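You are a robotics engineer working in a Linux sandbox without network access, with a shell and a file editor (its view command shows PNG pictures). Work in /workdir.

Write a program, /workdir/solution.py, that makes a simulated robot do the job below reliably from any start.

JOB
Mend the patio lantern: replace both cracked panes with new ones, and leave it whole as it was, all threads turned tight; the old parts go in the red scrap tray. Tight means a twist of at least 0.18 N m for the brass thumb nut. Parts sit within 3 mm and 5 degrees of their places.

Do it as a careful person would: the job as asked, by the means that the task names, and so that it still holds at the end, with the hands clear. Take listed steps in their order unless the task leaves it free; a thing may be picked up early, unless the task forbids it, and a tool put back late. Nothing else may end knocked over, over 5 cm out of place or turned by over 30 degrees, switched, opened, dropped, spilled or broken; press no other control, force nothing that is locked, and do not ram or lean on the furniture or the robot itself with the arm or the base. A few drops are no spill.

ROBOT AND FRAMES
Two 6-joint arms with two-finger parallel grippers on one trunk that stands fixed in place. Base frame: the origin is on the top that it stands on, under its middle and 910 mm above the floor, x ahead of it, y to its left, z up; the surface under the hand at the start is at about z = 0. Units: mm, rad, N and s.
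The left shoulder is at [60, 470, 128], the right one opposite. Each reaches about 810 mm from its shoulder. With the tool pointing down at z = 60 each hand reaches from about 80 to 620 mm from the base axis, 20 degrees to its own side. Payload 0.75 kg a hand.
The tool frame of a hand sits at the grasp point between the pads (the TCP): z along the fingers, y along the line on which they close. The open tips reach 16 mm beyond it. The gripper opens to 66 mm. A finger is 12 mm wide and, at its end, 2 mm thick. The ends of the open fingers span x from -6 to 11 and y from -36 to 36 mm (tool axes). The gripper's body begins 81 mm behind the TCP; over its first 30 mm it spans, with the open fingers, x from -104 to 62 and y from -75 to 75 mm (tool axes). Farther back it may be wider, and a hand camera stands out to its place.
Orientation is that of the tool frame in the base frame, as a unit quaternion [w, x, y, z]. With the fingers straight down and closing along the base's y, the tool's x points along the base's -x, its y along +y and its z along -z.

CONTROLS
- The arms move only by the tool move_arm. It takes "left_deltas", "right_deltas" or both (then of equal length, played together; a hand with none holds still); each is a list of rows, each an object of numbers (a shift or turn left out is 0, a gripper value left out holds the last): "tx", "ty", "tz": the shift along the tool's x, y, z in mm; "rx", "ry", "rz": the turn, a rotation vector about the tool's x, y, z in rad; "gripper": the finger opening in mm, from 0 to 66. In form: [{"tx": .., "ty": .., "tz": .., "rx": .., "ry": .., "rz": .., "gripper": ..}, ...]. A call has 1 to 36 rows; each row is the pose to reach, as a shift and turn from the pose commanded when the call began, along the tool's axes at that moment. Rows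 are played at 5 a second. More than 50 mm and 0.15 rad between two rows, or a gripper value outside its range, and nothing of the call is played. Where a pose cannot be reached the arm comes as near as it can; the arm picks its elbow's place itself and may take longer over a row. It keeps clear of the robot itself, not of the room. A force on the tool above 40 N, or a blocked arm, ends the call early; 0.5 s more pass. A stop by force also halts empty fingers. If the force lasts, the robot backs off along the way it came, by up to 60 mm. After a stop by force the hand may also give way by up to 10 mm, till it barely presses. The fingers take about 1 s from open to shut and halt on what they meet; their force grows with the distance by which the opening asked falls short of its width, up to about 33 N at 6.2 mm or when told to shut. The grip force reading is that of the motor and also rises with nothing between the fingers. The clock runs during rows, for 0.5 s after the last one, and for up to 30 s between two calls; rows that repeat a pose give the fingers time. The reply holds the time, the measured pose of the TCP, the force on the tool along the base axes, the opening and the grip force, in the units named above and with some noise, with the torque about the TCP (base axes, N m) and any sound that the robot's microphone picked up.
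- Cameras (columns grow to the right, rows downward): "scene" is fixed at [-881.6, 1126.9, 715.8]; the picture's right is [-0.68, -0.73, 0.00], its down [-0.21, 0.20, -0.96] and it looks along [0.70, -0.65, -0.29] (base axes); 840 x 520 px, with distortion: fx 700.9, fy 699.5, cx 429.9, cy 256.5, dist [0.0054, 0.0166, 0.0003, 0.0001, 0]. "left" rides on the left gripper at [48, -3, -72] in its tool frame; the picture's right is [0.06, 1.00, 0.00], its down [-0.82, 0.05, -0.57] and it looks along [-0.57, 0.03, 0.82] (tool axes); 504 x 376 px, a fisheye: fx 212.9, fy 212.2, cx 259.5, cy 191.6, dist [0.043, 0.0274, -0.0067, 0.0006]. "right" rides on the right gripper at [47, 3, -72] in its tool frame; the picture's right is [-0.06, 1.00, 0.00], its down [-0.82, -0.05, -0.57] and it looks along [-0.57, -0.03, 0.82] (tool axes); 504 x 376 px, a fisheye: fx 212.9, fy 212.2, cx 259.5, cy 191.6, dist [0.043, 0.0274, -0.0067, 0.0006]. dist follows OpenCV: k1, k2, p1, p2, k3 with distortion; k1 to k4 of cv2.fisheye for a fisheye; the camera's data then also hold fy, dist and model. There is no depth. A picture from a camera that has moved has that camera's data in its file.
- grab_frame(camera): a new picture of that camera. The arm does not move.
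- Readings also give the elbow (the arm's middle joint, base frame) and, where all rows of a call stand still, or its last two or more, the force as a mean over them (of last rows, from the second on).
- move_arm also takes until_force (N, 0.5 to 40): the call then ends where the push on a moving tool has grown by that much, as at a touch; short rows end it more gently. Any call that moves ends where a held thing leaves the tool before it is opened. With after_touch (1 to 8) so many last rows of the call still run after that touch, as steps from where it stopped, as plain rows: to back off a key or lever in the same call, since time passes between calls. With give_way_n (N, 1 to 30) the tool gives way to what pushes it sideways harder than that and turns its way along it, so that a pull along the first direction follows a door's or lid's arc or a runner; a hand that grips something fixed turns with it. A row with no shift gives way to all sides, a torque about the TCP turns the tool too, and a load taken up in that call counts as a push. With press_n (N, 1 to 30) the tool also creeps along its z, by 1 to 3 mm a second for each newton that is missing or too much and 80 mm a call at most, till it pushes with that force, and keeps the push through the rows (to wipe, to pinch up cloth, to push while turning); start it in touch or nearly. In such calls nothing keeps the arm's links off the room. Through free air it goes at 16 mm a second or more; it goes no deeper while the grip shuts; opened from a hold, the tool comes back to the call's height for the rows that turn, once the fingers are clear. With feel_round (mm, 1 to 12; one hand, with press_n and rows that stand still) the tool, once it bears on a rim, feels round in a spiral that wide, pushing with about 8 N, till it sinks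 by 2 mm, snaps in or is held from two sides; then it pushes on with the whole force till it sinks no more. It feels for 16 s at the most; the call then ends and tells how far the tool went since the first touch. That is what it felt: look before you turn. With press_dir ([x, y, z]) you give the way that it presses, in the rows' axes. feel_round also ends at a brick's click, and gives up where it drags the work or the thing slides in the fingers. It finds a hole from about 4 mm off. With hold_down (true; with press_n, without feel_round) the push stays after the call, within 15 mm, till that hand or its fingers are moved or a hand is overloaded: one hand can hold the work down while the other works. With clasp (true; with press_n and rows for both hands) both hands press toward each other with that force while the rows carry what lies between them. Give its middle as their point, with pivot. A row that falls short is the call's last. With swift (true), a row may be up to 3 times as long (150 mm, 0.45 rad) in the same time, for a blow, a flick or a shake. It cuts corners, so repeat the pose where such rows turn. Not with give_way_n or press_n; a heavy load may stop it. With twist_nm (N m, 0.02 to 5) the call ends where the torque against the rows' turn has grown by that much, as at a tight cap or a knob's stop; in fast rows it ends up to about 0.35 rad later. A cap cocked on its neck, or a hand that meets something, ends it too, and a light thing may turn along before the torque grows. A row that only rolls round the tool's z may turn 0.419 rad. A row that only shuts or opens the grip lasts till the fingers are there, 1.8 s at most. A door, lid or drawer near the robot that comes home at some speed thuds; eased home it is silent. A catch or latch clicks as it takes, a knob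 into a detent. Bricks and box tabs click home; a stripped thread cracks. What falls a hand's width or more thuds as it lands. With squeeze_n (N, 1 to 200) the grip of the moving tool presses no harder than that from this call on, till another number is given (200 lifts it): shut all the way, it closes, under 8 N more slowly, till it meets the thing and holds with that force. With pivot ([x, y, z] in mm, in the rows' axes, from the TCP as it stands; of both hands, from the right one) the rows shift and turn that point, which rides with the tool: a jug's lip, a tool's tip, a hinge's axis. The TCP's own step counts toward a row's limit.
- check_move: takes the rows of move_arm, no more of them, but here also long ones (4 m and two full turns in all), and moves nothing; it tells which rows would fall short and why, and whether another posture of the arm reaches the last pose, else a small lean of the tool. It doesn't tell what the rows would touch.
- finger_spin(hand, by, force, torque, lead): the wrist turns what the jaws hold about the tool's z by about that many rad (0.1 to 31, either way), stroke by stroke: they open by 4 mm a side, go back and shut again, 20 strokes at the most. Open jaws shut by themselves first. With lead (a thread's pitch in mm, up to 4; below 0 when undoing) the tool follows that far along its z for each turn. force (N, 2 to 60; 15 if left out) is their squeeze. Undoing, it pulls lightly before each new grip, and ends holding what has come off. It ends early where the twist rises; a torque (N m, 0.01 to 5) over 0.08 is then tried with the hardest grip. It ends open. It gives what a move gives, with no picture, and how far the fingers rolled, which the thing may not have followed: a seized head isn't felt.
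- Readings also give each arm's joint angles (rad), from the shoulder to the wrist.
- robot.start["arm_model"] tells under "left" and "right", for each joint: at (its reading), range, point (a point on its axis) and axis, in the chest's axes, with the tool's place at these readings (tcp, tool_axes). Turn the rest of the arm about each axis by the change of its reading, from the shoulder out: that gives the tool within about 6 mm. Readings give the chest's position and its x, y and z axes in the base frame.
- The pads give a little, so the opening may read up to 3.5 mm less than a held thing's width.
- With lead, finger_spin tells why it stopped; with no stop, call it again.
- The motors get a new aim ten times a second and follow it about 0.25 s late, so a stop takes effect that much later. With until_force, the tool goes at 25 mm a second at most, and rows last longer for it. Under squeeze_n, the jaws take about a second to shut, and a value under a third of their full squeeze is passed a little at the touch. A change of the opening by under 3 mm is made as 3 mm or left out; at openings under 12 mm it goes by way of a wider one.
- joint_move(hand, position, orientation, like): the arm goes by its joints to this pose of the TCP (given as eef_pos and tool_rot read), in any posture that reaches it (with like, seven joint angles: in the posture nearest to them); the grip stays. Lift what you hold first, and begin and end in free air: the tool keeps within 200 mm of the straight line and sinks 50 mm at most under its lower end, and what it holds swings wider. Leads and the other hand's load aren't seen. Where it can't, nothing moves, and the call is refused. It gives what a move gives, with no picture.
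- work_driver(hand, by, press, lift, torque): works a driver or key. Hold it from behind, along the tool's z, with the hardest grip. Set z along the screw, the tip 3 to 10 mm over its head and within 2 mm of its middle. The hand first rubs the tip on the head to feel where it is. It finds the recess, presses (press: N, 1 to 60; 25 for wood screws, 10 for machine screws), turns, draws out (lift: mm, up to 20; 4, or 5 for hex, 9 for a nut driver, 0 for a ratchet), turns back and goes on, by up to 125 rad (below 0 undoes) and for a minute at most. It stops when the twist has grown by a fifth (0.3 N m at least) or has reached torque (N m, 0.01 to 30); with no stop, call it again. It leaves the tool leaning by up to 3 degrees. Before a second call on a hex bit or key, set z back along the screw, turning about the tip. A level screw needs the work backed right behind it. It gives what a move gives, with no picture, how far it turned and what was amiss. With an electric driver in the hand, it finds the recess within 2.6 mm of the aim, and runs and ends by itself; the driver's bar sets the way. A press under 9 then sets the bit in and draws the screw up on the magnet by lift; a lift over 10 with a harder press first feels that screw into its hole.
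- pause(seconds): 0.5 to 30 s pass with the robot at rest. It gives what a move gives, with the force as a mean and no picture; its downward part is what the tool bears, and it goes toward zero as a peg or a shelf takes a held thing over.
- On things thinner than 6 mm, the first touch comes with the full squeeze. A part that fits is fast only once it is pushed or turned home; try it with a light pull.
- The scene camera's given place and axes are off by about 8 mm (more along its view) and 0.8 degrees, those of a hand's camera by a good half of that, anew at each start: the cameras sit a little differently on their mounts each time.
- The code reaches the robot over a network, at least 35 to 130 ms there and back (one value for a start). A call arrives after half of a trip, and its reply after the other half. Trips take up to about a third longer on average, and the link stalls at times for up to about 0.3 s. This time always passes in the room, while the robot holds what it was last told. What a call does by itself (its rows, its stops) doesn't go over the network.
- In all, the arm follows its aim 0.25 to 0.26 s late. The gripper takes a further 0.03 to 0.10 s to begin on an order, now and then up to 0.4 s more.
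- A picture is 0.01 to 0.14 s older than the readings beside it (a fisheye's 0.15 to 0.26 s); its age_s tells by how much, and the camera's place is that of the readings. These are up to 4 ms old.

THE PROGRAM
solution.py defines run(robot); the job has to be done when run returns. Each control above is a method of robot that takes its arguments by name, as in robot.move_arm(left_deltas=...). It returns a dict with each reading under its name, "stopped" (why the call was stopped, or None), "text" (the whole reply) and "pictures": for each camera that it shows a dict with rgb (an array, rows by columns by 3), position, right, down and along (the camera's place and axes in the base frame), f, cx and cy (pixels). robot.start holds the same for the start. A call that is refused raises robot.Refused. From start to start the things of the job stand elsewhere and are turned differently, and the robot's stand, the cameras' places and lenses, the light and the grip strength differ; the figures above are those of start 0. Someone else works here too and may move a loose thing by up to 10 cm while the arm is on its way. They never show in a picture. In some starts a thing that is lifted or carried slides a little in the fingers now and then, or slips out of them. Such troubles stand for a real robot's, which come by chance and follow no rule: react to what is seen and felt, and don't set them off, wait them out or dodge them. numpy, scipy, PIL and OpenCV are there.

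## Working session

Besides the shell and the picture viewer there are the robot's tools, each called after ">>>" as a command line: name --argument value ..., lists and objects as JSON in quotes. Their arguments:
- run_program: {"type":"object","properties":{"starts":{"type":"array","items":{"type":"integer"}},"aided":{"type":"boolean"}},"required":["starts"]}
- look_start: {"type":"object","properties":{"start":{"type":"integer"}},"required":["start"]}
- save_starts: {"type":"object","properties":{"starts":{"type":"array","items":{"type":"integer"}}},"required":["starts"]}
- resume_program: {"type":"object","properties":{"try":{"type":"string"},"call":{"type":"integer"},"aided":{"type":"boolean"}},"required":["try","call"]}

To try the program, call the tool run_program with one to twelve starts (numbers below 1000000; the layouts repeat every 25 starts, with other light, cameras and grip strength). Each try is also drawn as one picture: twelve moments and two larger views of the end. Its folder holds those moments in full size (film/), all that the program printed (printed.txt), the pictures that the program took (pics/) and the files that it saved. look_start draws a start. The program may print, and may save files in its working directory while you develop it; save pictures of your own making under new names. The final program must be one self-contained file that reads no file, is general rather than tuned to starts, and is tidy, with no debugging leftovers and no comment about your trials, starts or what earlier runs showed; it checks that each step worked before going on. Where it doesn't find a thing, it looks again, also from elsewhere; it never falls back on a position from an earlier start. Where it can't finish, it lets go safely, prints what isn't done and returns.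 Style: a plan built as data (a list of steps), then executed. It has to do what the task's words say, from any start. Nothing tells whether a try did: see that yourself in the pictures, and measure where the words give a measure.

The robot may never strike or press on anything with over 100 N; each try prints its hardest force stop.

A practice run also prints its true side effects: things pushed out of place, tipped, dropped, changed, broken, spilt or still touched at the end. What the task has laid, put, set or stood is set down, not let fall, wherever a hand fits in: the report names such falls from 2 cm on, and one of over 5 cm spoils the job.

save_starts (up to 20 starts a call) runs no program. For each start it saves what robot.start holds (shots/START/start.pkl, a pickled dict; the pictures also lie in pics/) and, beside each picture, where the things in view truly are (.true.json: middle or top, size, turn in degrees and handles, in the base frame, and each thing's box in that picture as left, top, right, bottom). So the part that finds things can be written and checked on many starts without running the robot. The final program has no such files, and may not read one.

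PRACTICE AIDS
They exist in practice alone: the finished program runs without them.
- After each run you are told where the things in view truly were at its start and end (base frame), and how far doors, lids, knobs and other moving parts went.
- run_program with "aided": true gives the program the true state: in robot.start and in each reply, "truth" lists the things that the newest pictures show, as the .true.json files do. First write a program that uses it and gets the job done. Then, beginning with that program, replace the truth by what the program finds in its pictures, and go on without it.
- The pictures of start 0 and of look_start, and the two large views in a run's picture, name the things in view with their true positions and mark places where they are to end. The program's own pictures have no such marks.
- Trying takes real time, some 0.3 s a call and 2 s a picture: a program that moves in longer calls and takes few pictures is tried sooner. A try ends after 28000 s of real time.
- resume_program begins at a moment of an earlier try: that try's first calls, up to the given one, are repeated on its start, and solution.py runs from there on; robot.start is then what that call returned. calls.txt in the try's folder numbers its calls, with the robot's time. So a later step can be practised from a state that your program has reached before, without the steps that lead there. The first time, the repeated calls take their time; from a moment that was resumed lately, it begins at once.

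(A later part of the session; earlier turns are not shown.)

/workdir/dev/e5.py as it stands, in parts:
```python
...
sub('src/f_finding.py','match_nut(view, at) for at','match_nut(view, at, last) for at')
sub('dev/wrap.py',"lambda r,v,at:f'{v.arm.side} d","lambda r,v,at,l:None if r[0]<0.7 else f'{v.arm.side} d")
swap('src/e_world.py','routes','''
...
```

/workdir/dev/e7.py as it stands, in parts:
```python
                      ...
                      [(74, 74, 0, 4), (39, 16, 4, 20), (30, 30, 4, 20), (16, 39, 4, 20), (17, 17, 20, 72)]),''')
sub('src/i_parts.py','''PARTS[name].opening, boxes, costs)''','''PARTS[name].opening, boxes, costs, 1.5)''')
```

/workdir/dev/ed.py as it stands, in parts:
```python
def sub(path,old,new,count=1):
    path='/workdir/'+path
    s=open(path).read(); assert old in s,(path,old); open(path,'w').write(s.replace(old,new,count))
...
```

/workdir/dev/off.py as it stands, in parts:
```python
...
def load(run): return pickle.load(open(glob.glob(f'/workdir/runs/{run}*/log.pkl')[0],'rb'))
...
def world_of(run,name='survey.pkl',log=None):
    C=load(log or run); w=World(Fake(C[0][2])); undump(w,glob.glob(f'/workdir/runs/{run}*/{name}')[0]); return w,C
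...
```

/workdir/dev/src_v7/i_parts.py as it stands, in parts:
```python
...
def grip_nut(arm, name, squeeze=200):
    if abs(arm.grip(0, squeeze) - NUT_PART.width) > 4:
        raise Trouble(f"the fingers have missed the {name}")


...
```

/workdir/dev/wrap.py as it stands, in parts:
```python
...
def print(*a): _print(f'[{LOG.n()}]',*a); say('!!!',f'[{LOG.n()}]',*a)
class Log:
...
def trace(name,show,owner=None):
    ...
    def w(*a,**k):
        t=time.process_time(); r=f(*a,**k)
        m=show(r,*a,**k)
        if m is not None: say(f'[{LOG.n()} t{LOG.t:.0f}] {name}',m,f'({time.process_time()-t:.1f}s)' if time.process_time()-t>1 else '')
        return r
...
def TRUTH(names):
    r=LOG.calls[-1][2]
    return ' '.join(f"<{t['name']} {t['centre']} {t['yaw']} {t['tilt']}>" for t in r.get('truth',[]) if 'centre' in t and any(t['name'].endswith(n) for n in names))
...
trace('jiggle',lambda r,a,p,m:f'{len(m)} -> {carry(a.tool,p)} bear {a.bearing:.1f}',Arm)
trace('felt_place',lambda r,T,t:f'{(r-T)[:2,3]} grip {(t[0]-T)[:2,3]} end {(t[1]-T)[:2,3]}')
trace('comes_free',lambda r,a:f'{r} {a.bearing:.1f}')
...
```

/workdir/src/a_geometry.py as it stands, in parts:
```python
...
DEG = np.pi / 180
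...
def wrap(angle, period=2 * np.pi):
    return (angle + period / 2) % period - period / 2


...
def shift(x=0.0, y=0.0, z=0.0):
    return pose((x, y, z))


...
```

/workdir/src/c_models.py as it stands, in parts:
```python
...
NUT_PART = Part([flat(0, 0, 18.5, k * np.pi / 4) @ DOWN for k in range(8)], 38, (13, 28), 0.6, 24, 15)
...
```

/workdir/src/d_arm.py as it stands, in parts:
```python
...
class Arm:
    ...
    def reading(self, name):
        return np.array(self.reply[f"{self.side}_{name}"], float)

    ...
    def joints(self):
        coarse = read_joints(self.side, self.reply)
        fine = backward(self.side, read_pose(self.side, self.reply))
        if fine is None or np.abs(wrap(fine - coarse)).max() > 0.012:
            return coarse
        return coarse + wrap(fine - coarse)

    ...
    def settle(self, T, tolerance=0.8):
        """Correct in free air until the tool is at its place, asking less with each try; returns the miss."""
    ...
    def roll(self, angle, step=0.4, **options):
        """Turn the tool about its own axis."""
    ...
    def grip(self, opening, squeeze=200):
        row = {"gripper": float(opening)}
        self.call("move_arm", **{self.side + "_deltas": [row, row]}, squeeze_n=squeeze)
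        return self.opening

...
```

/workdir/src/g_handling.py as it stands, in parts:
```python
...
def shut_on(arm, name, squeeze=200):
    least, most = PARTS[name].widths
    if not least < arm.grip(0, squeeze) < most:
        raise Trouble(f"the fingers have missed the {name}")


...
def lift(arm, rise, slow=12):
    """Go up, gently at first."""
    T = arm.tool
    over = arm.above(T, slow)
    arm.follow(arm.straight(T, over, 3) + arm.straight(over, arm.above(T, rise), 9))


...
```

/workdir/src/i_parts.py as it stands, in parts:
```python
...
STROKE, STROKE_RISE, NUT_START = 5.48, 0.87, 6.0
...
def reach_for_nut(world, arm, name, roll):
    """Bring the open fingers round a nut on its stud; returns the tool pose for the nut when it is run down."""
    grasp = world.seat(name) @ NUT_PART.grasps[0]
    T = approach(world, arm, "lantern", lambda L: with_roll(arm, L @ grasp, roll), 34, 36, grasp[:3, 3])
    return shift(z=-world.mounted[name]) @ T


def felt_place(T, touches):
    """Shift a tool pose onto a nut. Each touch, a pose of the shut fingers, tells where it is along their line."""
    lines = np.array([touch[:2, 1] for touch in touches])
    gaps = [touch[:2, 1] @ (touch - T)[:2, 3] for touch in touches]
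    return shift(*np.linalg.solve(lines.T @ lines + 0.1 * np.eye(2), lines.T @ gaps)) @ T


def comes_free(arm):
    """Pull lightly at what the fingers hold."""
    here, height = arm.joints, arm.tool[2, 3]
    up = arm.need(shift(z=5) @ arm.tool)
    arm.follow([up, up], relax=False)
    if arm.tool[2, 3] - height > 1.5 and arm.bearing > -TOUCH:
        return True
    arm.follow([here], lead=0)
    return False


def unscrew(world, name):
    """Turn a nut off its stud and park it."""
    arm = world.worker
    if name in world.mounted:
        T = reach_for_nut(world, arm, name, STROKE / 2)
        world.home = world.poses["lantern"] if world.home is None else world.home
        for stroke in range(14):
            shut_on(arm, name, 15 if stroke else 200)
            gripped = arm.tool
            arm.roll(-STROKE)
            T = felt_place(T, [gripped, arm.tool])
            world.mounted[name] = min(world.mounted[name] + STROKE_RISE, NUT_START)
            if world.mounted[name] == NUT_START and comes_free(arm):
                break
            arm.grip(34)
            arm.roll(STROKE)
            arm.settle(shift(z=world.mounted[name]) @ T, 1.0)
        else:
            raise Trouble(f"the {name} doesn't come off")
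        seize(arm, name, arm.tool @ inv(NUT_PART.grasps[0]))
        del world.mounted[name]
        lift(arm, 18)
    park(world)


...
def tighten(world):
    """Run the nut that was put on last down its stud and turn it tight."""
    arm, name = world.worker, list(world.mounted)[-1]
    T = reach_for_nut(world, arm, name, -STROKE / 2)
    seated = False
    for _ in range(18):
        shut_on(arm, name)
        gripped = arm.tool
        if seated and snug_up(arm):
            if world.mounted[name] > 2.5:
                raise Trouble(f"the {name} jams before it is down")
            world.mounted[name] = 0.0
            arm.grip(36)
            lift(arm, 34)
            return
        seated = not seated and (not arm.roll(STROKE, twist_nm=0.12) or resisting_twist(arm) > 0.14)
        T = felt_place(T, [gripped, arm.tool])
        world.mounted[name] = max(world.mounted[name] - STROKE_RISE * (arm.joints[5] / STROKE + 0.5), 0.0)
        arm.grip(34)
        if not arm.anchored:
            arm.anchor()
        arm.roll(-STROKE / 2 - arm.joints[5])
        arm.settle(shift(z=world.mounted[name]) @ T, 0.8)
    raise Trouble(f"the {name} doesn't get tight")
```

>>> run_program --starts '[76,79,84,91,94,95,98,97,64,69]' --aided true

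```text
start 76: the program ran to its end; ended at 1528 s after 812 calls; force stops 0; side effects: none; picture: runs/053_start76/film.png
truly, at the start (base frame, mm): patio lantern middle [159.0, -4.0, 85.0], turned 84.0 degrees; lantern pane middle [227.0, -209.0, 65.0], turned 88.0 degrees; lantern pane middle [174.0, -207.0, 65.0], turned 88.0 degrees; lantern pane middle [110.0, 1.0, 85.0], turned 84.0 degrees; lantern pane middle [154.0, -53.0, 85.0], turned 174.0 degrees; lantern frame middle [159.0, -4.0, 148.0], turned 84.0 degrees; lantern roof middle [159.0, -4.0, 189.0], turned 84.0 degrees; brass thumb nut middle [206.0, -61.0, 165.0], turned 84.0 degrees; brass thumb nut middle [112.0, 54.0, 165.0], turned 84.0 degrees; cracked pane middle [209.0, -9.0, 85.0], turned 84.0 degrees; cracked pane middle [164.0, 46.0, 85.0], turned 174.0 degrees; scrap tray top [235.0, 238.0, 4.0], turned 100.0 degrees; pane block middle [201.0, -208.0, 17.0], turned 88.0 degrees; red scrap tray middle [235.0, 238.0, 15.0], turned 100.0 degrees
truly, at the end (base frame, mm): patio lantern middle [162.0, -22.0, 85.0], turned 90.0 degrees; lantern pane middle [162.0, 28.0, 85.0], turned 0.0 degrees; lantern pane middle [211.0, -22.0, 85.0], turned 90.0 degrees; lantern pane middle [112.0, -22.0, 85.0], turned 90.0 degrees; lantern pane middle [161.0, -72.0, 85.0], turned 180.0 degrees; lantern frame middle [161.0, -22.0, 148.0], turned 90.0 degrees; lantern roof middle [161.0, -21.0, 189.0], turned 90.0 degrees; brass thumb nut middle [214.0, -75.0, 165.0], turned 122.0 degrees; brass thumb nut middle [109.0, 31.0, 165.0], turned -46.0 degrees; cracked pane middle [238.0, 262.0, 6.0], turned 0.0 degrees; cracked pane middle [248.0, 218.0, 9.0], turned 154.0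 degrees; scrap tray top [235.0, 238.0, 4.0], turned 100.0 degrees; red scrap tray middle [235.0, 238.0, 15.0], turned 100.0 degrees; pane block middle [200.0, -208.0, 17.0], turned 88.0 degrees

start 79: the program ran to its end; ended at 1520 s after 790 calls; force stops 0; side effects: none; picture: runs/053_start79/film.png
truly, at the start (base frame, mm): patio lantern middle [358.0, -36.0, 85.0], turned 115.0 degrees; lantern pane middle [239.0, -245.0, 65.0], turned 90.0 degrees; lantern pane middle [186.0, -244.0, 65.0], turned 90.0 degrees; lantern pane middle [313.0, -58.0, 85.0], turned 115.0 degrees; lantern pane middle [379.0, -82.0, 85.0], turned -155.0 degrees; lantern frame middle [358.0, -36.0, 148.0], turned 115.0 degrees; lantern roof middle [358.0, -36.0, 189.0], turned 115.0 degrees; brass thumb nut middle [428.0, -62.0, 165.0], turned 115.0 degrees; brass thumb nut middle [288.0, -11.0, 165.0], turned 115.0 degrees; cracked pane middle [403.0, -15.0, 85.0], turned 115.0 degrees; cracked pane middle [337.0, 9.0, 85.0], turned -155.0 degrees; scrap tray top [177.0, 232.0, 4.0], turned 92.0 degrees; pane block middle [213.0, -245.0, 17.0], turned 90.0 degrees; red scrap tray middle [177.0, 232.0, 15.0], turned 92.0 degrees
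truly, at the end (base frame, mm): patio lantern middle [367.0, -50.0, 85.0], turned 108.0 degrees; lantern pane middle [352.0, -2.0, 85.0], turned 18.0 degrees; lantern pane middle [414.0, -34.0, 85.0], turned 108.0 degrees; lantern pane middle [319.0, -65.0, 85.0], turned 108.0 degrees; lantern pane middle [382.0, -98.0, 85.0], turned -162.0 degrees; lantern frame middle [367.0, -50.0, 148.0], turned 108.0 degrees; lantern roof middle [367.0, -49.0, 189.0], turned 108.0 degrees; brass thumb nut middle [433.0, -84.0, 165.0], turned -61.0 degrees; brass thumb nut middle [301.0, -16.0, 165.0], turned 166.0 degrees; cracked pane middle [182.0, 269.0, 6.0], turned 7.0 degrees; cracked pane middle [184.0, 204.0, 8.0], turned 148.0 degrees; scrap tray top [177.0, 232.0, 4.0], turned 92.0 degrees; pane block middle [214.0, -245.0, 17.0], turned 89.0 degrees; red scrap tray middle [177.0, 232.0, 15.0], turned 92.0 degrees

start 84: the program ran to its end; ended at 1693 s after 898 calls; force stops 0; side effects: none; picture: runs/053_start84/film.png
truly, at the start (base frame, mm): patio lantern middle [259.0, -8.0, 85.0], turned 1.0 degrees; lantern pane middle [208.0, -216.0, 65.0], turned 87.0 degrees; lantern pane middle [155.0, -214.0, 65.0], turned 87.0 degrees; lantern pane middle [258.0, 42.0, 85.0], turned 1.0 degrees; lantern pane middle [209.0, -9.0, 85.0], turned 91.0 degrees; lantern frame middle [259.0, -8.0, 148.0], turned 1.0 degrees; lantern roof middle [259.0, -8.0, 189.0], turned 1.0 degrees; brass thumb nut middle [208.0, -62.0, 165.0], turned 1.0 degrees; brass thumb nut middle [310.0, 45.0, 165.0], turned 1.0 degrees; cracked pane middle [260.0, -58.0, 85.0], turned 1.0 degrees; cracked pane middle [309.0, -7.0, 85.0], turned 91.0 degrees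; scrap tray top [268.0, 256.0, 4.0], turned 119.0 degrees; pane block middle [181.0, -215.0, 17.0], turned 87.0 degrees; red scrap tray middle [268.0, 256.0, 15.0], turned 119.0 degrees
truly, at the end (base frame, mm): patio lantern middle [252.0, -19.0, 85.0], turned -2.0 degrees; lantern pane middle [302.0, -20.0, 85.0], turned 88.0 degrees; lantern pane middle [250.0, -70.0, 85.0], turned -1.0 degrees; lantern pane middle [254.0, 30.0, 85.0], turned -2.0 degrees; lantern pane middle [202.0, -18.0, 85.0], turned 88.0 degrees; lantern frame middle [252.0, -19.0, 148.0], turned -2.0 degrees; lantern roof middle [252.0, -19.0, 189.0], turned -2.0 degrees; brass thumb nut middle [198.0, -70.0, 165.0], turned -79.0 degrees; brass thumb nut middle [306.0, 32.0, 165.0], turned 19.0 degrees; cracked pane middle [261.0, 280.0, 6.0], turned 17.0 degrees; cracked pane middle [259.0, 285.0, 9.0], turned 1.0 degrees; scrap tray top [268.0, 256.0, 4.0], turned 119.0 degrees; red scrap tray middle [268.0, 256.0, 15.0], turned 119.0 degrees; pane block middle [180.0, -215.0, 17.0], turned 87.0 degrees

start 91: the program ran to its end; ended at 1596 s after 888 calls; force stops 0; side effects: none; picture: runs/053_start91/film.png
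truly, at the start (base frame, mm): patio lantern middle [198.0, -3.0, 85.0], turned 64.0 degrees; lantern pane middle [224.0, -246.0, 65.0], turned 85.0 degrees; lantern pane middle [171.0, -241.0, 65.0], turned 85.0 degrees; lantern pane middle [153.0, 19.0, 85.0], turned 64.0 degrees; lantern pane middle [176.0, -48.0, 85.0], turned 154.0 degrees; lantern frame middle [198.0, -3.0, 148.0], turned 64.0 degrees; lantern roof middle [198.0, -3.0, 189.0], turned 64.0 degrees; brass thumb nut middle [222.0, -73.0, 165.0], turned 64.0 degrees; brass thumb nut middle [173.0, 67.0, 165.0], turned 64.0 degrees; cracked pane middle [243.0, -25.0, 85.0], turned 64.0 degrees; cracked pane middle [219.0, 42.0, 85.0], turned 154.0 degrees; scrap tray top [188.0, 245.0, 4.0], turned 90.0 degrees; pane block middle [198.0, -244.0, 17.0], turned 85.0 degrees; red scrap tray middle [188.0, 245.0, 15.0], turned 90.0 degrees
truly, at the end (base frame, mm): patio lantern middle [207.0, -14.0, 85.0], turned 62.0 degrees; lantern pane middle [232.0, 30.0, 85.0], turned -29.0 degrees; lantern pane middle [251.0, -38.0, 85.0], turned 62.0 degrees; lantern pane middle [163.0, 9.0, 85.0], turned 61.0 degrees; lantern pane middle [184.0, -58.0, 85.0], turned 151.0 degrees; lantern frame middle [208.0, -14.0, 148.0], turned 61.0 degrees; lantern roof middle [208.0, -14.0, 189.0], turned 61.0 degrees; brass thumb nut middle [228.0, -85.0, 165.0], turned 137.0 degrees; brass thumb nut middle [186.0, 57.0, 165.0], turned -17.0 degrees; cracked pane middle [191.0, 292.0, 6.0], turned 9.0 degrees; cracked pane middle [196.0, 221.0, 8.0], turned 147.0 degrees; scrap tray top [188.0, 245.0, 4.0], turned 90.0 degrees; pane block middle [199.0, -244.0, 17.0], turned 85.0 degrees; red scrap tray middle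 [188.0, 245.0, 15.0], turned 90.0 degrees

start 94: the program ran to its end; ended at 1516 s after 823 calls; force stops 0; side effects: none; picture: runs/053_start94/film.png
truly, at the start (base frame, mm): patio lantern middle [185.0, -18.0, 85.0], turned 42.0 degrees; lantern pane middle [258.0, -292.0, 65.0], turned 63.0 degrees; lantern pane middle [211.0, -268.0, 65.0], turned 63.0 degrees; lantern pane middle [151.0, 20.0, 85.0], turned 42.0 degrees; lantern pane middle [148.0, -51.0, 85.0], turned 132.0 degrees; lantern frame middle [185.0, -18.0, 148.0], turned 42.0 degrees; lantern roof middle [185.0, -18.0, 189.0], turned 42.0 degrees; brass thumb nut middle [181.0, -92.0, 165.0], turned 42.0 degrees; brass thumb nut middle [189.0, 57.0, 165.0], turned 42.0 degrees; cracked pane middle [218.0, -55.0, 85.0], turned 42.0 degrees; cracked pane middle [222.0, 16.0, 85.0], turned 132.0 degrees; scrap tray top [294.0, 260.0, 4.0], turned 121.0 degrees; pane block middle [235.0, -280.0, 17.0], turned 63.0 degrees; red scrap tray middle [294.0, 260.0, 15.0], turned 121.0 degrees
truly, at the end (base frame, mm): patio lantern middle [190.0, -20.0, 85.0], turned 40.0 degrees; lantern pane middle [229.0, 12.0, 85.0], turned -50.0 degrees; lantern pane middle [222.0, -58.0, 85.0], turned 40.0 degrees; lantern pane middle [158.0, 18.0, 85.0], turned 40.0 degrees; lantern pane middle [152.0, -52.0, 85.0], turned 130.0 degrees; lantern frame middle [190.0, -20.0, 148.0], turned 40.0 degrees; lantern roof middle [190.0, -20.0, 189.0], turned 40.0 degrees; brass thumb nut middle [183.0, -94.0, 165.0], turned 138.0 degrees; brass thumb nut middle [196.0, 54.0, 165.0], turned -55.0 degrees; cracked pane middle [286.0, 287.0, 6.0], turned 21.0 degrees; cracked pane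 middle [284.0, 290.0, 9.0], turned -175.0 degrees; scrap tray top [294.0, 260.0, 4.0], turned 121.0 degrees; pane block middle [237.0, -281.0, 17.0], turned 63.0 degrees; red scrap tray middle [294.0, 260.0, 15.0], turned 121.0 degrees

start 95: the program ran to its end; ended at 1225 s after 648 calls; force stops 0; side effects: none; picture: runs/053_start95/film.png
truly, at the start (base frame, mm): patio lantern middle [153.0, -75.0, 85.0], turned 114.0 degrees; lantern pane middle [209.0, -328.0, 65.0], turned 82.0 degrees; lantern pane middle [156.0, -320.0, 65.0], turned 82.0 degrees; lantern pane middle [108.0, -95.0, 85.0], turned 114.0 degrees; lantern pane middle [174.0, -121.0, 85.0], turned -156.0 degrees; lantern frame middle [153.0, -75.0, 148.0], turned 114.0 degrees; lantern roof middle [153.0, -75.0, 189.0], turned 114.0 degrees; brass thumb nut middle [223.0, -102.0, 165.0], turned 114.0 degrees; brass thumb nut middle [84.0, -48.0, 165.0], turned 114.0 degrees; cracked pane middle [199.0, -55.0, 85.0], turned 114.0 degrees; cracked pane middle [133.0, -29.0, 85.0], turned -156.0 degrees; scrap tray top [203.0, 217.0, 4.0], turned 61.0 degrees; pane block middle [183.0, -324.0, 17.0], turned 82.0 degrees; red scrap tray middle [203.0, 217.0, 15.0], turned 61.0 degrees
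truly, at the end (base frame, mm): patio lantern middle [200.0, -106.0, 85.0], turned 68.0 degrees; lantern pane middle [219.0, -59.0, 85.0], turned -22.0 degrees; lantern pane middle [246.0, -124.0, 85.0], turned 68.0 degrees; lantern pane middle [154.0, -86.0, 85.0], turned 68.0 degrees; lantern pane middle [181.0, -152.0, 85.0], turned 158.0 degrees; lantern frame middle [199.0, -106.0, 148.0], turned 68.0 degrees; lantern roof middle [199.0, -105.0, 189.0], turned 68.0 degrees; brass thumb nut middle [286.0, -662.0, 9.0], turned -54.0 degrees; brass thumb nut middle [171.0, -37.0, 167.0], turned 167.0 degrees; cracked pane middle [193.0, 197.0, 6.0], turned -49.0 degrees; cracked pane middle [181.0, 179.0, 9.0], turned 119.0 degrees; scrap tray top [202.0, 217.0, 4.0], turned 61.0 degrees; pane block middle [182.0, -324.0, 17.0], turned 82.0 degrees; red scrap tray middle [202.0, 217.0, 15.0], turned 61.0 degrees
[628] tighten that nut: the right arm can't reach [183. -28. 177.]
[633] tighten that nut: the right arm can't get above [172. -35. 177.]
[633] tighten that nut: the right arm can't get above [172. -35. 177.]
[648] tighten that nut: the right arm can't get above [173. -34. 177.]
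[648] tighten that nut: the right arm can't get above [173. -34. 177.]
[648] tighten that nut: the right arm can't get above [173. -34. 177.]
[648] GAVE UP at 14

start 98: the program ran to its end; ended at 1632 s after 856 calls; force stops 0; side effects: none; picture: runs/053_start98/film.png
truly, at the start (base frame, mm): patio lantern middle [229.0, 9.0, 85.0], turned 74.0 degrees; lantern pane middle [224.0, -214.0, 65.0], turned 90.0 degrees; lantern pane middle [171.0, -214.0, 65.0], turned 90.0 degrees; lantern pane middle [181.0, 23.0, 85.0], turned 74.0 degrees; lantern pane middle [215.0, -39.0, 85.0], turned 164.0 degrees; lantern frame middle [229.0, 9.0, 148.0], turned 74.0 degrees; lantern roof middle [229.0, 9.0, 189.0], turned 74.0 degrees; brass thumb nut middle [265.0, -56.0, 165.0], turned 74.0 degrees; brass thumb nut middle [193.0, 74.0, 165.0], turned 74.0 degrees; cracked pane middle [277.0, -5.0, 85.0], turned 74.0 degrees; cracked pane middle [243.0, 57.0, 85.0], turned 164.0 degrees; scrap tray top [264.0, 302.0, 4.0], turned 79.0 degrees; pane block middle [197.0, -214.0, 17.0], turned 90.0 degrees; red scrap tray middle [264.0, 302.0, 15.0], turned 79.0 degrees
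truly, at the end (base frame, mm): patio lantern middle [228.0, -2.0, 85.0], turned 74.0 degrees; lantern pane middle [242.0, 46.0, 85.0], turned 164.0 degrees; lantern pane middle [276.0, -17.0, 85.0], turned 74.0 degrees; lantern pane middle [180.0, 12.0, 85.0], turned 74.0 degrees; lantern pane middle [214.0, -50.0, 85.0], turned 164.0 degrees; lantern frame middle [227.0, -1.0, 148.0], turned 74.0 degrees; lantern roof middle [227.0, -1.0, 189.0], turned 74.0 degrees; brass thumb nut middle [264.0, -67.0, 165.0], turned 26.0 degrees; brass thumb nut middle [192.0, 63.0, 165.0], turned -27.0 degrees; cracked pane middle [258.0, 273.0, 6.0], turned -30.0 degrees; cracked pane middle [248.0, 265.0, 9.0], turned -38.0 degrees; scrap tray top [264.0, 302.0, 4.0], turned 79.0 degrees; red scrap tray middle [264.0, 302.0, 15.0], turned 79.0 degrees; pane block middle [199.0, -213.0, 17.0], turned 90.0 degrees

start 97: the program ran to its end; ended at 1262 s after 648 calls; force stops 0; side effects: none; picture: runs/053_start97/film.png
truly, at the start (base frame, mm): patio lantern middle [220.0, -55.0, 85.0], turned 92.0 degrees; lantern pane middle [248.0, -353.0, 65.0], turned 58.0 degrees; lantern pane middle [203.0, -325.0, 65.0], turned 58.0 degrees; lantern pane middle [170.0, -57.0, 85.0], turned 92.0 degrees; lantern pane middle [221.0, -105.0, 85.0], turned -178.0 degrees; lantern frame middle [220.0, -55.0, 148.0], turned 92.0 degrees; lantern roof middle [220.0, -55.0, 189.0], turned 92.0 degrees; brass thumb nut middle [274.0, -106.0, 165.0], turned 92.0 degrees; brass thumb nut middle [165.0, -4.0, 165.0], turned 92.0 degrees; cracked pane middle [269.0, -53.0, 85.0], turned 92.0 degrees; cracked pane middle [218.0, -5.0, 85.0], turned -178.0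 degrees; scrap tray top [220.0, 202.0, 4.0], turned 57.0 degrees; pane block middle [225.0, -339.0, 17.0], turned 58.0 degrees; red scrap tray middle [220.0, 202.0, 15.0], turned 57.0 degrees
truly, at the end (base frame, mm): patio lantern middle [215.0, -109.0, 85.0], turned 68.0 degrees; lantern pane middle [234.0, -62.0, 85.0], turned -22.0 degrees; lantern pane middle [261.0, -128.0, 85.0], turned 68.0 degrees; lantern pane middle [169.0, -90.0, 85.0], turned 68.0 degrees; lantern pane middle [196.0, -155.0, 85.0], turned 158.0 degrees; lantern frame middle [215.0, -109.0, 148.0], turned 68.0 degrees; lantern roof middle [215.0, -109.0, 189.0], turned 67.0 degrees; brass thumb nut middle [382.0, -583.0, 9.0], turned -23.0 degrees; brass thumb nut middle [186.0, -41.0, 165.0], turned -44.0 degrees; cracked pane middle [201.0, 171.0, 6.0], turned -52.0 degrees; cracked pane middle [205.0, 161.0, 9.0], turned 94.0 degrees; scrap tray top [220.0, 202.0, 4.0], turned 57.0 degrees; pane block middle [225.0, -339.0, 17.0], turned 58.0 degrees; red scrap tray middle [220.0, 202.0, 15.0], turned 57.0 degrees
[627] tighten that nut: the fingers have missed the first nut
[632] tighten that nut: the right arm can't get above [187. -39. 177.]
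[632] tighten that nut: the right arm can't get above [187. -39. 177.]
[648] tighten that nut: the right arm can't get above [189. -38. 177.]
[648] tighten that nut: the right arm can't get above [189. -38. 177.]
[648] tighten that nut: the right arm can't get above [189. -38. 177.]
[648] GAVE UP at 14

start 64: the program ran to its end; ended at 1516 s after 790 calls; force stops 0; side effects: none; picture: runs/053_start64/film.png
truly, at the start (base frame, mm): patio lantern middle [156.0, 52.0, 85.0], turned -72.0 degrees; lantern pane middle [218.0, 254.0, 65.0], turned -68.0 degrees; lantern pane middle [267.0, 274.0, 65.0], turned -68.0 degrees; lantern pane middle [204.0, 68.0, 85.0], turned -72.0 degrees; lantern pane middle [140.0, 100.0, 85.0], turned 18.0 degrees; lantern frame middle [156.0, 52.0, 148.0], turned -72.0 degrees; lantern roof middle [156.0, 52.0, 189.0], turned -72.0 degrees; brass thumb nut middle [90.0, 86.0, 165.0], turned -72.0 degrees; brass thumb nut middle [223.0, 19.0, 165.0], turned -72.0 degrees; cracked pane middle [109.0, 37.0, 85.0], turned -72.0 degrees; cracked pane middle [172.0, 5.0, 85.0], turned 18.0 degrees; scrap tray top [274.0, -200.0, 4.0], turned -67.0 degrees; pane block middle [243.0, 264.0, 17.0], turned -68.0 degrees; red scrap tray middle [274.0, -200.0, 15.0], turned -67.0 degrees; leaflet middle [702.0, 169.0, 133.0], turned -84.0 degrees
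truly, at the end (base frame, mm): patio lantern middle [168.0, 46.0, 85.0], turned -66.0 degrees; lantern pane middle [123.0, 25.0, 85.0], turned -66.0 degrees; lantern pane middle [189.0, 0.0, 85.0], turned -156.0 degrees; lantern pane middle [213.0, 67.0, 85.0], turned -65.0 degrees; lantern pane middle [147.0, 91.0, 85.0], turned 24.0 degrees; lantern frame middle [168.0, 47.0, 148.0], turned -65.0 degrees; lantern roof middle [168.0, 46.0, 189.0], turned -65.0 degrees; brass thumb nut middle [98.0, 72.0, 165.0], turned -32.0 degrees; brass thumb nut middle [237.0, 20.0, 165.0], turned 174.0 degrees; cracked pane middle [268.0, -179.0, 6.0], turned 43.0 degrees; cracked pane middle [257.0, -164.0, 9.0], turned -126.0 degrees; scrap tray top [274.0, -200.0, 4.0], turned -67.0 degrees; pane block middle [241.0, 263.0, 17.0], turned -67.0 degrees; red scrap tray middle [274.0, -200.0, 15.0], turned -67.0 degrees

start 69: the program ran to its end; ended at 940 s after 467 calls; force stops 0; side effects: none; picture: runs/053_start69/film.png
truly, at the start (base frame, mm): patio lantern middle [185.0, -18.0, 85.0], turned 42.0 degrees; lantern pane middle [259.0, -291.0, 65.0], turned 63.0 degrees; lantern pane middle [211.0, -268.0, 65.0], turned 63.0 degrees; lantern pane middle [151.0, 20.0, 85.0], turned 42.0 degrees; lantern pane middle [148.0, -51.0, 85.0], turned 132.0 degrees; lantern frame middle [185.0, -18.0, 148.0], turned 42.0 degrees; lantern roof middle [185.0, -18.0, 189.0], turned 42.0 degrees; brass thumb nut middle [181.0, -92.0, 165.0], turned 42.0 degrees; brass thumb nut middle [189.0, 57.0, 165.0], turned 42.0 degrees; cracked pane middle [218.0, -55.0, 85.0], turned 42.0 degrees; cracked pane middle [222.0, 16.0, 85.0], turned 132.0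 degrees; scrap tray top [294.0, 261.0, 4.0], turned 122.0 degrees; pane block middle [235.0, -279.0, 17.0], turned 63.0 degrees; red scrap tray middle [294.0, 261.0, 15.0], turned 122.0 degrees
truly, at the end (base frame, mm): patio lantern middle [214.0, -61.0, 85.0], turned 37.0 degrees; lantern pane middle [245.0, -101.0, 85.0], turned 37.0 degrees; lantern pane middle [301.0, -454.0, 5.0], turned 25.0 degrees; lantern pane middle [184.0, -21.0, 85.0], turned 37.0 degrees; lantern pane middle [174.0, -91.0, 85.0], turned 127.0 degrees; lantern frame middle [402.0, -169.0, 5.0], turned 1.0 degrees; lantern roof middle [384.0, -409.0, 36.0], turned -30.0 degrees; brass thumb nut middle [374.0, -559.0, 9.0], turned -70.0 degrees; brass thumb nut middle [304.0, -559.0, 9.0], turned -100.0 degrees; cracked pane middle [281.0, 274.0, 6.0], turned 2.0 degrees; cracked pane middle [284.0, 285.0, 9.0], turned -175.0 degrees; scrap tray top [294.0, 261.0, 4.0], turned 122.0 degrees; pane block middle [235.0, -280.0, 17.0], turned 63.0 degrees; red scrap tray middle [294.0, 261.0, 15.0], turned 122.0 degrees
[380] fit the first new pane: the pane has slipped out of the fingers
[441] fit the second new pane: there is no new pane within reach
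[443] fit the second new pane: there is no new pane within reach
[443] fit the second new pane: there is no new pane within reach
[467] fit the second new pane: there is no new pane within reach
[467] fit the second new pane: there is no new pane within reach
[467] fit the second new pane: there is no new pane within reach
[467] GAVE UP at 10
```

```bash
cd /workdir && python dev/audit.py 053 | cut -c1-420 | sed "s/'roof s1[46][^']*', //g; s/'frame s1[46][^']*', //g"; grep -h NEAR runs/053*/out.txt | sed 's/^\[[0-9]*\] //' | awk '{print $2,$3,$4,$5,$9,$11,$12,$14,$15,$16,$17}' | sort -n | head -20; awk '/STEP 9 /{f=1} f' runs/053_start69/out.txt | head -12 | cut -c1-220
```

```text
053_start64 []
053_start69 []
053_start76 []
053_start79 []
053_start84 []
053_start91 []
053_start94 []
053_start95 ['lantern s14@600-601:3mm,2d', 'lantern s14@606-607:4mm,1d', 'lantern s14@612-613:4mm,0d', 'lantern s14@614-615:9mm,6d', 'frame s14@614-615:8mm,5d']
053_start97 ['lantern s14@590-591:3mm,1d', 'lantern s14@596-597:3mm,1d', 'lantern s14@602-603:4mm,0d', 'lantern s14@609-610:6mm,4d', 'lantern s14@615-616:4mm,3d', 'frame s14
053_start98 ['lantern s14@662-663:3mm,0d', 'lantern s14@669-670:3mm,1d', 'frame s14@669-670:3mm,1d']
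-12 (ends -11 144) 38 pane hull 57, 28, 170) 
-12 (ends -11 144) 47 pane hull 57, 28, 170) 
-12 (ends -12 68) 74 pane hull 57, 28, 170) 
-11 (ends -10 143) 74 pane hull 57, 28, 170) 
-11 (ends -10 144) 38 pane hull 57, 28, 170) 
-11 (ends -10 67) 74 pane hull 57, 28, 170) 
-11 (ends -11 143) 38 pane hull 57, 28, 170) 
-11 (ends -11 143) 80 pane hull 57, 28, 170) 
-11 (ends -11 144) 38 pane hull 57, 28, 170) 
-11 (ends -11 144) 38 pane hull 57, 28, 170) 
-11 (ends -11 144) 44 pane hull 57, 28, 170) 
-11 (ends -11 144) 74 pane hull 57, 28, 170) 
-11 (ends -11 144) 80 pane hull 57, 28, 170) 
-11 (ends -11 144) 80 pane hull 57, 28, 170) 
-11 (ends -11 144) 80 pane hull 57, 28, 170) 
-11 (ends 13 -10) 74 pane hull 57, 28, 170) 
-11 (ends 13 -11) 53 pane hull 57, 28, 170) 
-11 (ends 13 -11) 74 pane hull 57, 28, 170) 
-11 (ends 14 -10) 74 pane hull 57, 28, 170) 
-11 (ends 14 -11) 47 pane hull 57, 28, 170) 
=== STEP 9 call 370 t 783: fit the first new pane
[373 t788] recognise right block (233.2,-280.3,0.5 yaw 63.0 tilt 0.3) q 1.00 n 55 <pane block [235.0, -279.0, 17.0] 63.0 0> 
[377 t795] approach right block at (205.7,-279.0,107.5 yaw 63.0 tilt 0.0) err [-0.03 -0.53 -0.21 -0.1  -0.01 -0.11] q [ 0.93 -0.3   2.3  -0.01  1.13 -0.13] 
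[378 t796] seize right pane F [-2.  -0.7  0.2] o 1.9 
[379 t801] free_place right pane (290.0,-660.0,0.0 yaw 150.0 tilt 0.0) lean 0 
   # 380 move_arm ['heard: thud', 'stopped in row 20 (right hand): the held thing left the tool; the commanded pose is now the measured one']
!!! [380] fit the first new pane: the pane has slipped out of the fingers
[384 t812] recognise right block (234.3,-280.5,0.7 yaw 62.8 tilt 0.3) q 0.98 n 89 <pane block [236.0, -280.0, 17.0] 63.0 0> 
[385 t816] approach right block at (251.5,-302.1,107.6 yaw 62.8 tilt 0.0) err [0.61 0.09 0.98 0.09 0.15 0.06] q [ 0.73 -0.25  2.26 -0.02  1.12 -0.32] 
[386 t817] seize right pane F [-0.5 -1.6  0.2] o 1.9 
[387 t821] free_place right pane (290.0,-660.0,0.0 yaw 150.0 tilt 0.0) lean 0 
[390 t828] pane_ends -0.5 -0.8 
```

```bash
cd /workdir && for s in 95 97; do echo "#### $s"; grep "pivot\|approach.*lantern" runs/053_start$s/out.txt | cut -c1-170 | tail -9 | head -4;  awk '/STEP 14 /{f=1} f' runs/053_start$s/out.txt | head -24 | cut -c1-190; done
```

```text
#### 95
[86 t214] approach right lantern at (193.6,-109.4,192.8 yaw 62.7 tilt 0.0) err [ 0.15 -0.25  0.77  0.    0.23 -0.01] q [ 1.23  0.1   1.58 -0.06  1.48  0.09] 
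[97 t232] pivot [-68. -68.  -0.] -21 -> (224.6,-102.0,0.9 yaw 56.1 tilt 0.0) 
[104 t248] approach right lantern at (209.7,-28.8,176.9 yaw -87.7 tilt 0.0) err [ 0.52 -0.   -0.45 -0.04  0.2   0.09] q [ 1.26  0.38  1.22 -0.05  1.54  2.75] 
[156 t358] approach right lantern at (238.4,-174.6,177.0 yaw -99.4 tilt 0.0) err [-0.2  -0.18  0.37  0.02 -0.01  0.01] q [ 1.05 -0.03  1.79 -0.06  1.4   2.74] 
=== STEP 14 call 579 t 1083: tighten that nut
[582 t1091] recognise right lantern (226.1,-102.3,1.2 yaw 56.3 tilt 0.4) q 0.98 n 207 <patio lantern [224.0, -104.0, 85.0] 56.0 0> 
[583 t1094] approach right lantern at (210.4,-29.1,182.4 yaw -133.5 tilt 0.0) err [ 0.13  0.42  0.79 -0.02  0.25 -0.24] q [ 1.26  0.38  1.21 -0.06  1.56 -2.74] 
[585 t1099] resisting_twist 0.07 q5 2.73 
[585 t1099] felt_place [-1.12 -1.13] grip [-0.32 -0.49] end [-1.41  0.21] 
[590 t1110] resisting_twist 0.04 q5 2.73 
[590 t1110] felt_place [-2.54 -1.56] grip [-1.23 -0.45] end [-2.95 -1.33] 
[596 t1122] resisting_twist 0.06 q5 2.74 
[596 t1122] felt_place [-2.75 -0.45] grip [-1.41  0.93] end [-3.12  0.73] 
[601 t1133] resisting_twist 0.06 q5 2.75 
[601 t1133] felt_place [-4.26 -1.74] grip [-1.78  0.59] end [-4.93 -0.21] 
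[607 t1146] resisting_twist 0.04 q5 2.75 
[607 t1146] felt_place [-4.89 -0.72] grip [-3.09  1.13] end [-5.51  0.65] 
[613 t1158] resisting_twist 0.07 q5 2.76 
[613 t1158] felt_place [-4.98  0.19] grip [-4.46  0.84] end [-5.46  0.76] 
   # 625 move_arm ['stopped in row 4 (right hand): the held thing left the tool; the commanded pose is now the measured one']
[625 t1176] felt_place [-6.76  6.49] grip [-8.55  5.93] end [ 3.7  -0.91] 
!!! [628] tighten that nut: the right arm can't reach [183. -28. 177.]
[633 t1188] recognise right lantern (201.0,-104.8,1.2 yaw 67.6 tilt 0.6) q 0.96 n 197 <patio lantern [200.0, -106.0, 85.0] 68.0 0> (1.5s)
!!! [633] tighten that nut: the right arm can't get above [172. -35. 177.]
!!! [633] tighten that nut: the right arm can't get above [172. -35. 177.]
[636 t1195] recognise right lantern (201.9,-102.4,1.2 yaw 67.5 tilt 0.6) q 1.00 n 175 <patio lantern [200.0, -106.0, 85.0] 68.0 0> 
[639 t1200] recognise right block (184.8,-320.9,1.2 yaw 82.2 tilt 0.0) q 1.00 n 46 <pane block [182.0, -324.0, 17.0] 82.0 0> 
[643 t1211] recognise left tray (202.7,219.4,-2.5 yaw 61.5 tilt 0.1) q 0.95 n 142 <red scrap tray [202.0, 217.0, 15.0] 61.0 0> 
#### 97
[70 t192] approach right lantern at (220.5,-54.0,193.9 yaw 60.6 tilt 0.0) err [ 0.57 -0.06  0.26 -0.04  0.18  0.1 ] q [ 1.24  0.3   1.29 -0.04  1.5   0.05] 
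[83 t214] pivot [-68.  68.  -0.] -36 -> (241.0,-106.5,2.1 yaw 53.0 tilt 0.0) (1.1s)
[87 t227] approach right lantern at (230.1,-32.4,177.7 yaw -93.6 tilt 0.0) err [-0.14  0.64 -0.49 -0.05 -0.05 -0.09] q [ 1.24  0.39  1.2  -0.05  1.5   2.74] 
[138 t341] approach right lantern at (250.9,-179.6,178.2 yaw -105.4 tilt 0.0) err [ 0.55  0.53  0.4  -0.02 -0.1   0.11] q [ 1.03 -0.02  1.78 -0.05  1.34  2.74] 
=== STEP 14 call 563 t 1089: tighten that nut
[566 t1097] recognise right lantern (241.3,-105.7,2.1 yaw 52.7 tilt 0.3) q 0.94 n 191 <patio lantern [241.0, -107.0, 85.0] 54.0 0> 
[568 t1101] approach right lantern at (230.7,-32.6,183.8 yaw -139.4 tilt 0.0) err [ 0.48 -0.44  0.66 -0.09  0.16 -0.08] q [ 1.24  0.39  1.19 -0.05  1.51 -2.74] 
[570 t1106] resisting_twist 0.02 q5 2.73 
[570 t1106] felt_place [-2.52 -1.23] grip [0.18 0.85] end [-2.76  1.7 ] 
[576 t1118] resisting_twist 0.02 q5 2.73 
[576 t1118] felt_place [-1.83 -0.1 ] grip [-1.01  0.57] end [-1.99  0.79] 
[581 t1130] resisting_twist 0.04 q5 2.74 
[581 t1130] felt_place [-1.88  0.03] grip [-0.74  1.01] end [-2.04  0.74] 
[586 t1141] resisting_twist 0.05 q5 2.74 
[586 t1141] felt_place [-2.73 -0.76] grip [-0.94  0.62] end [-3.04  0.17] 
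[591 t1152] resisting_twist 0.07 q5 2.75 
[591 t1152] felt_place [-3.61 -0.54] grip [-2.09  0.65] end [-4.01  0.11] 
[597 t1165] resisting_twist 0.05 q5 2.76 
[597 t1165] felt_place [-4.65 -0.41] grip [-2.01  1.75] end [-5.11  0.91] 
[603 t1179] resisting_twist 0.05 q5 2.77 
[603 t1179] felt_place [-4.59  0.1 ] grip [-3.    1.44] end [-5.    1.31] 
   # 610 move_arm ['stopped in row 11 (right hand): the torque grew by the amount asked; the commanded pose is now the measured one']
[610 t1193] felt_place [-1.93  3.37] grip [-4.    1.88] end [-5.16  2.59] 
[617 t1203] resisting_twist 0.02 q5 -2.62 
   # 618 move_arm ['stopped in row 1 (right hand): the held thing left the tool; the commanded pose is now the measured one']
[618 t1204] resisting_twist -0.07 q5 -2.57 
[619 t1205] resisting_twist -0.05 q5 -2.49 
[620 t1206] resisting_twist -0.02 q5 -2.42 
```

```bash
cd /workdir && grep -H "slipped" runs/0{35,44,47,49,50,51,53}_*/printed.txt runs/04[0-3]*/printed.txt 2>/dev/null | sed 's/runs\///; s/\/printed.txt//; s/has slipped.*//' ; ls runs | cut -c1-3 | uniq -c | awk '$1>3' | tr '\n' ' '; cat > dev/t100.py <<'E'
exec(open('/workdir/dev/off.py').read())
run,step=sys.argv[1],int(sys.argv[2]); w,C=world_of(run,f'step{step}.pkl'); a=w.worker
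i0=pickle.load(open(glob.glob(f'/workdir/runs/{run}*/step{step}.pkl')[0],'rb'))[2]
for i in range(i0+int(sys.argv[3]),i0+int(sys.argv[4])):
    n,k,r=C[i]
    if a.side+'_eef_pos' not in r: continue
    a.reply=r; rows=k.get(a.side+'_deltas',[]); T=a.tool
    kind='roll' if rows and set(rows[0])=={'rz'} else 'grip' if rows and set(rows[0])=={'gripper'} else 'move'
    tr={t['name']:t for t in r.get('truth',[]) if 'centre' in t and (t['name']=='patio lantern' or t['name'].endswith('nut') and np.hypot(*(np.array(t['centre'][:2])-T[:2,3]))<30)}
    print(i,kind,T[:3,3].round(1),'ax',(T[:2,2]/DEG).round(1),'q5 %.1f'%a.joints[5],'F',a.reading('contact_force'),'o',a.opening,' '.join(f"{tuple(int(v) for v in t['centre'])},{t['yaw']:.0f},{t['tilt']}" for t in tr.values()))
E
python dev/t100.py 053_start95 14 4 38
```

```text
035_start50:[154] take off the first nut: the first nut 
035_start54:[213] take off the second nut: the second nut 
035_start56:[132] take off the first nut: the first nut 
035_start57:[227] take off the second nut: the second nut 
044_start71:[579] put back the frame: the frame 
044_start72:[459] put back the frame: the frame 
044_start72:[592] put back the first nut: the first nut 
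047_start78:[113] take off the first nut: the first nut 
047_start85:[607] put back the first nut: the first nut 
049_start93:[285] take off the frame: the frame 
050_start130:take off the first nut: the first nut 
050_start132:take off the first nut: the first nut 
053_start69:[380] fit the first new pane: the pane 
      4 025       8 026       8 027       8 032       9 033      12 035       4 041       4 042      12 044      12 047      12 048      12 049      12 050      10 053 583 move [210.8 -29.3 181.6] ax [0.2 0.2] q5 -2.7 F [ 0.2 -2.2 -2.3] o 35.0 (224, -104, 85),56,0 (209, -31, 171),33,0
584 grip [210.1 -29.6 182.5] ax [0.1 0.1] q5 -2.7 F [ 0.  -0.1 -0.1] o 23.5 (224, -104, 85),56,0 (209, -31, 172),30,1
585 roll [209.  -28.9 181.4] ax [-0. -0.] q5 2.7 F [-2.1 -2.7 -4.2] o 23.1 (223, -104, 85),57,0 (208, -31, 171),74,0
586 grip [208.9 -28.9 181.6] ax [-0.2 -0. ] q5 2.7 F [-0.8 -1.3 -2.3] o 34.3 (223, -104, 85),57,0 (208, -31, 171),74,0
587 roll [209.5 -29.3 182.3] ax [-0.  -0.2] q5 -2.7 F [-0.6 -2.2 -1.9] o 34.3 (223, -104, 85),57,0 (208, -31, 171),74,0
588 move [209.8 -30.8 181.4] ax [0.3 0.4] q5 -2.7 F [-0.2 -1.4 -1. ] o 34.3 (223, -104, 85),57,0 (208, -31, 171),74,0
589 grip [208.1 -30.6 181.6] ax [0.1 0.1] q5 -2.7 F [-2.  -2.7 -1.5] o 23.1 (223, -104, 85),57,0 (208, -31, 171),70,0
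590 roll [206.3 -31.5 181.1] ax [-0.2 -0.2] q5 2.7 F [-3.7 -8.   0.4] o 23.1 (221, -104, 85),58,0 (205, -32, 170),116,0
591 grip [207.2 -30.4 181.4] ax [-0.   0.1] q5 2.7 F [-0.1 -1.7 -0.1] o 34.0 (221, -104, 85),58,0 (205, -32, 170),116,0
592 roll [209.1 -30.6 182.5] ax [0.3 0.2] q5 -2.7 F [-0.4 -3.  -2.2] o 34.0 (221, -104, 85),58,0 (205, -32, 170),116,0
593 move [206.2 -34.  180.8] ax [-0.1  0. ] q5 -2.7 F [-1.3 -4.3 -2.4] o 34.0 (221, -104, 85),58,0 (205, -32, 170),116,0
594 move [207.5 -32.1 180.1] ax [ 0.2 -0.1] q5 -2.7 F [-0.3  1.6  0.1] o 34.0 (221, -104, 85),58,0 (205, -32, 170),116,0
595 grip [205.3 -30.8 180. ] ax [0.  0.2] q5 -2.7 F [-0.4  3.5  0.8] o 23.1 (221, -104, 85),58,0 (205, -32, 170),116,0
596 roll [203.6 -31.  179.7] ax [-0.2 -0.2] q5 2.7 F [-4.5 -5.6 -0.7] o 23.1 (220, -104, 85),58,0 (203, -32, 169),161,0
597 grip [205.  -30.5 179.9] ax [-0.1  0. ] q5 2.7 F [-0.3 -1.7 -1.7] o 34.0 (220, -104, 85),58,0 (203, -32, 169),161,0
598 roll [207.2 -30.4 180. ] ax [0.2 0.3] q5 -2.7 F [1.8 3.6 0.8] o 34.0 (220, -104, 85),58,0 (203, -32, 169),161,0
599 move [203.5 -32.9 179.5] ax [ 0.1 -0. ] q5 -2.7 F [ 0.  -0.4 -0.2] o 34.0 (220, -104, 85),58,0 (203, -32, 169),161,0
600 grip [202.2 -31.6 179.8] ax [-0.1  0.3] q5 -2.7 F [0.1 2.7 0.1] o 23.1 (220, -104, 85),58,0 (203, -32, 169),160,0
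601 roll [199.1 -32.4 179.3] ax [-0.4 -0.4] q5 2.7 F [-3.2 -0.7 -0.9] o 23.1 (217, -104, 85),60,0 (198, -32, 168),-154,0
602 grip [201.4 -32.1 179.3] ax [-0.1 -0.1] q5 2.7 F [-0.6 -0.1 -1.1] o 34.0 (217, -104, 85),60,0 (198, -32, 168),-154,0
603 roll [202.9 -31.4 180.2] ax [0.1 0.2] q5 -2.7 F [-0.1 -0.3 -0.1] o 34.0 (217, -104, 85),60,0 (198, -32, 168),-154,0
604 move [198.5 -34.3 178.4] ax [0.2 0. ] q5 -2.7 F [1.4 4.6 1.7] o 34.0 (217, -104, 85),60,0 (198, -32, 168),-154,0
605 move [198.6 -34.  178.1] ax [-0.  -0.3] q5 -2.7 F [-0.4  1.2  0.5] o 34.0 (217, -104, 85),60,0 (198, -32, 168),-154,0
606 grip [196.6 -32.8 178.1] ax [-0.2 -0. ] q5 -2.7 F [-1.5  1.7 -0.1] o 23.5 (217, -104, 85),60,0 (198, -32, 168),-154,0
607 roll [194.2 -33.3 177.7] ax [-0.6 -0.3] q5 2.8 F [-2.9 -0.8  0.5] o 23.1 (213, -103, 85),61,0 (193, -32, 167),-109,0
608 grip [197.6 -33.9 177.7] ax [-0.1 -0.2] q5 2.8 F [0.2 0.6 0.3] o 34.3 (213, -103, 85),61,0 (193, -32, 167),-109,0
609 roll [197.9 -32.9 178.2] ax [-0.1  0.1] q5 -2.7 F [ 0.2  2.9 -1.2] o 34.7 (213, -103, 85),61,0 (193, -32, 168),15,0
610 move [193.6 -35.  178.8] ax [0.  0.3] q5 -2.7 F [0.6 0.9 0.2] o 34.3 (213, -103, 85),61,0 (193, -32, 168),16,0
611 move [194.3 -35.3 177.8] ax [ 0.  -0.2] q5 -2.7 F [ 0.4  0.5 -0.6] o 34.3 (213, -103, 85),61,0 (193, -32, 168),16,0
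612 grip [190.4 -33.8 177.6] ax [-0.2  0. ] q5 -2.7 F [-2.1  0.6  0.2] o 23.1 (213, -103, 85),61,0 (193, -32, 168),23,0
613 roll [189.4 -33.9 176.9] ax [-0.5 -0.2] q5 2.8 F [-3.6 -2.3  0.3] o 23.1 (209, -102, 85),61,0 (188, -31, 167),71,0
614 grip [192.4 -34.7 177.3] ax [-0.  -0.2] q5 2.8 F [-0.3  1.6  0.5] o 34.0 (209, -102, 85),61,0 (188, -31, 167),71,0
615 roll [189.5 -31.1 177.8] ax [-0.2  0.6] q5 -2.7 F [-1.2  8.1 -2.4] o 35.0 (201, -105, 85),67,0 (174, -36, 167),-136,0
616 move [187.2 -31.8 177.7] ax [-0.1  0.5] q5 -2.7 F [0.4 9.2 3.5] o 34.7 (201, -105, 85),67,0 (174, -36, 167),-127,0
```

```bash
cd /workdir && python - <<'E'
import sys; sys.path.insert(0,'dev')
from ed import sub,swap
sub('src/i_parts.py','''def comes_free(arm):''','''def grip_nut(world, name, T, touches, squeeze=200):
    """Shut the fingers on a nut and shift T onto it. Off its axis they would drag the lantern, so they grip anew."""
    arm = world.worker
    shut_on(arm, name, squeeze)
    T = felt_place(T, [*touches, arm.tool])
    if np.linalg.norm((arm.tool - T)[:2, 3]) > 1.3:
        arm.grip(NUT_PART.opening)
        arm.settle(shift(z=world.mounted[name]) @ T, 0.6)
        shut_on(arm, name, squeeze)
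    return T


def comes_free(arm):''')
sub('src/i_parts.py','''        T = reach_for_nut(world, arm, name, STROKE / 2)
''','''        T, touches = reach_for_nut(world, arm, name, STROKE / 2), []
''')
sub('src/i_parts.py','''            shut_on(arm, name, 15 if stroke else 200)
            gripped = arm.tool
            arm.roll(-STROKE)
            T = felt_place(T, [gripped, arm.tool])
''','''            T = grip_nut(world, name, T, touches, 15 if stroke else 200)
            arm.roll(-STROKE)
            touches = [arm.tool]
''')
sub('src/i_parts.py','''            arm.grip(34)
            arm.roll(STROKE)
            arm.settle(shift(z=world.mounted[name]) @ T, 1.0)
''','''            arm.grip(NUT_PART.opening)
            arm.roll(STROKE)
            arm.settle(shift(z=world.mounted[name]) @ felt_place(T, touches), 1.0)
''')
sub('src/i_parts.py','''    T = reach_for_nut(world, arm, name, -STROKE / 2)
    seated = False
    for _ in range(18):
        shut_on(arm, name)
        gripped = arm.tool
''','''    T, touches, seated = reach_for_nut(world, arm, name, -STROKE / 2), [], False
    for _ in range(18):
        T = grip_nut(world, name, T, touches)
''')
sub('src/i_parts.py','''            arm.grip(36)
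            lift(arm, 34)''','''            arm.grip(NUT_PART.opening)
            lift(arm, 34)''')
sub('src/i_parts.py','''        T = felt_place(T, [gripped, arm.tool])
        world.mounted[name] = max(world.mounted[name] - STROKE_RISE * (arm.joints[5] / STROKE + 0.5), 0.0)
        arm.grip(34)
''','''        touches = [arm.tool]
        world.mounted[name] = max(world.mounted[name] - STROKE_RISE * (arm.joints[5] / STROKE + 0.5), 0.0)
        arm.grip(NUT_PART.opening)
''')
sub('src/i_parts.py','''        arm.settle(shift(z=world.mounted[name]) @ T, 0.8)
    raise''','''        arm.settle(shift(z=world.mounted[name]) @ felt_place(T, touches), 0.8)
    raise''')
sub('dev/wrap.py',"trace('felt_place',lambda r,T,t:f'{(r-T)[:2,3]} grip {(t[0]-T)[:2,3]} end {(t[1]-T)[:2,3]}')","trace('felt_place',lambda r,T,t:f'{len(t)} shift {(r-T)[:2,3]} hand off {(t[-1]-r)[:2,3]} '+TRUTH(['patio lantern']))")
E
python dev/res.py 053_start95 14 16
```

```text
053_start95 ['=== STEP 14 call 579 t 1083: tighten that nut\n']
```

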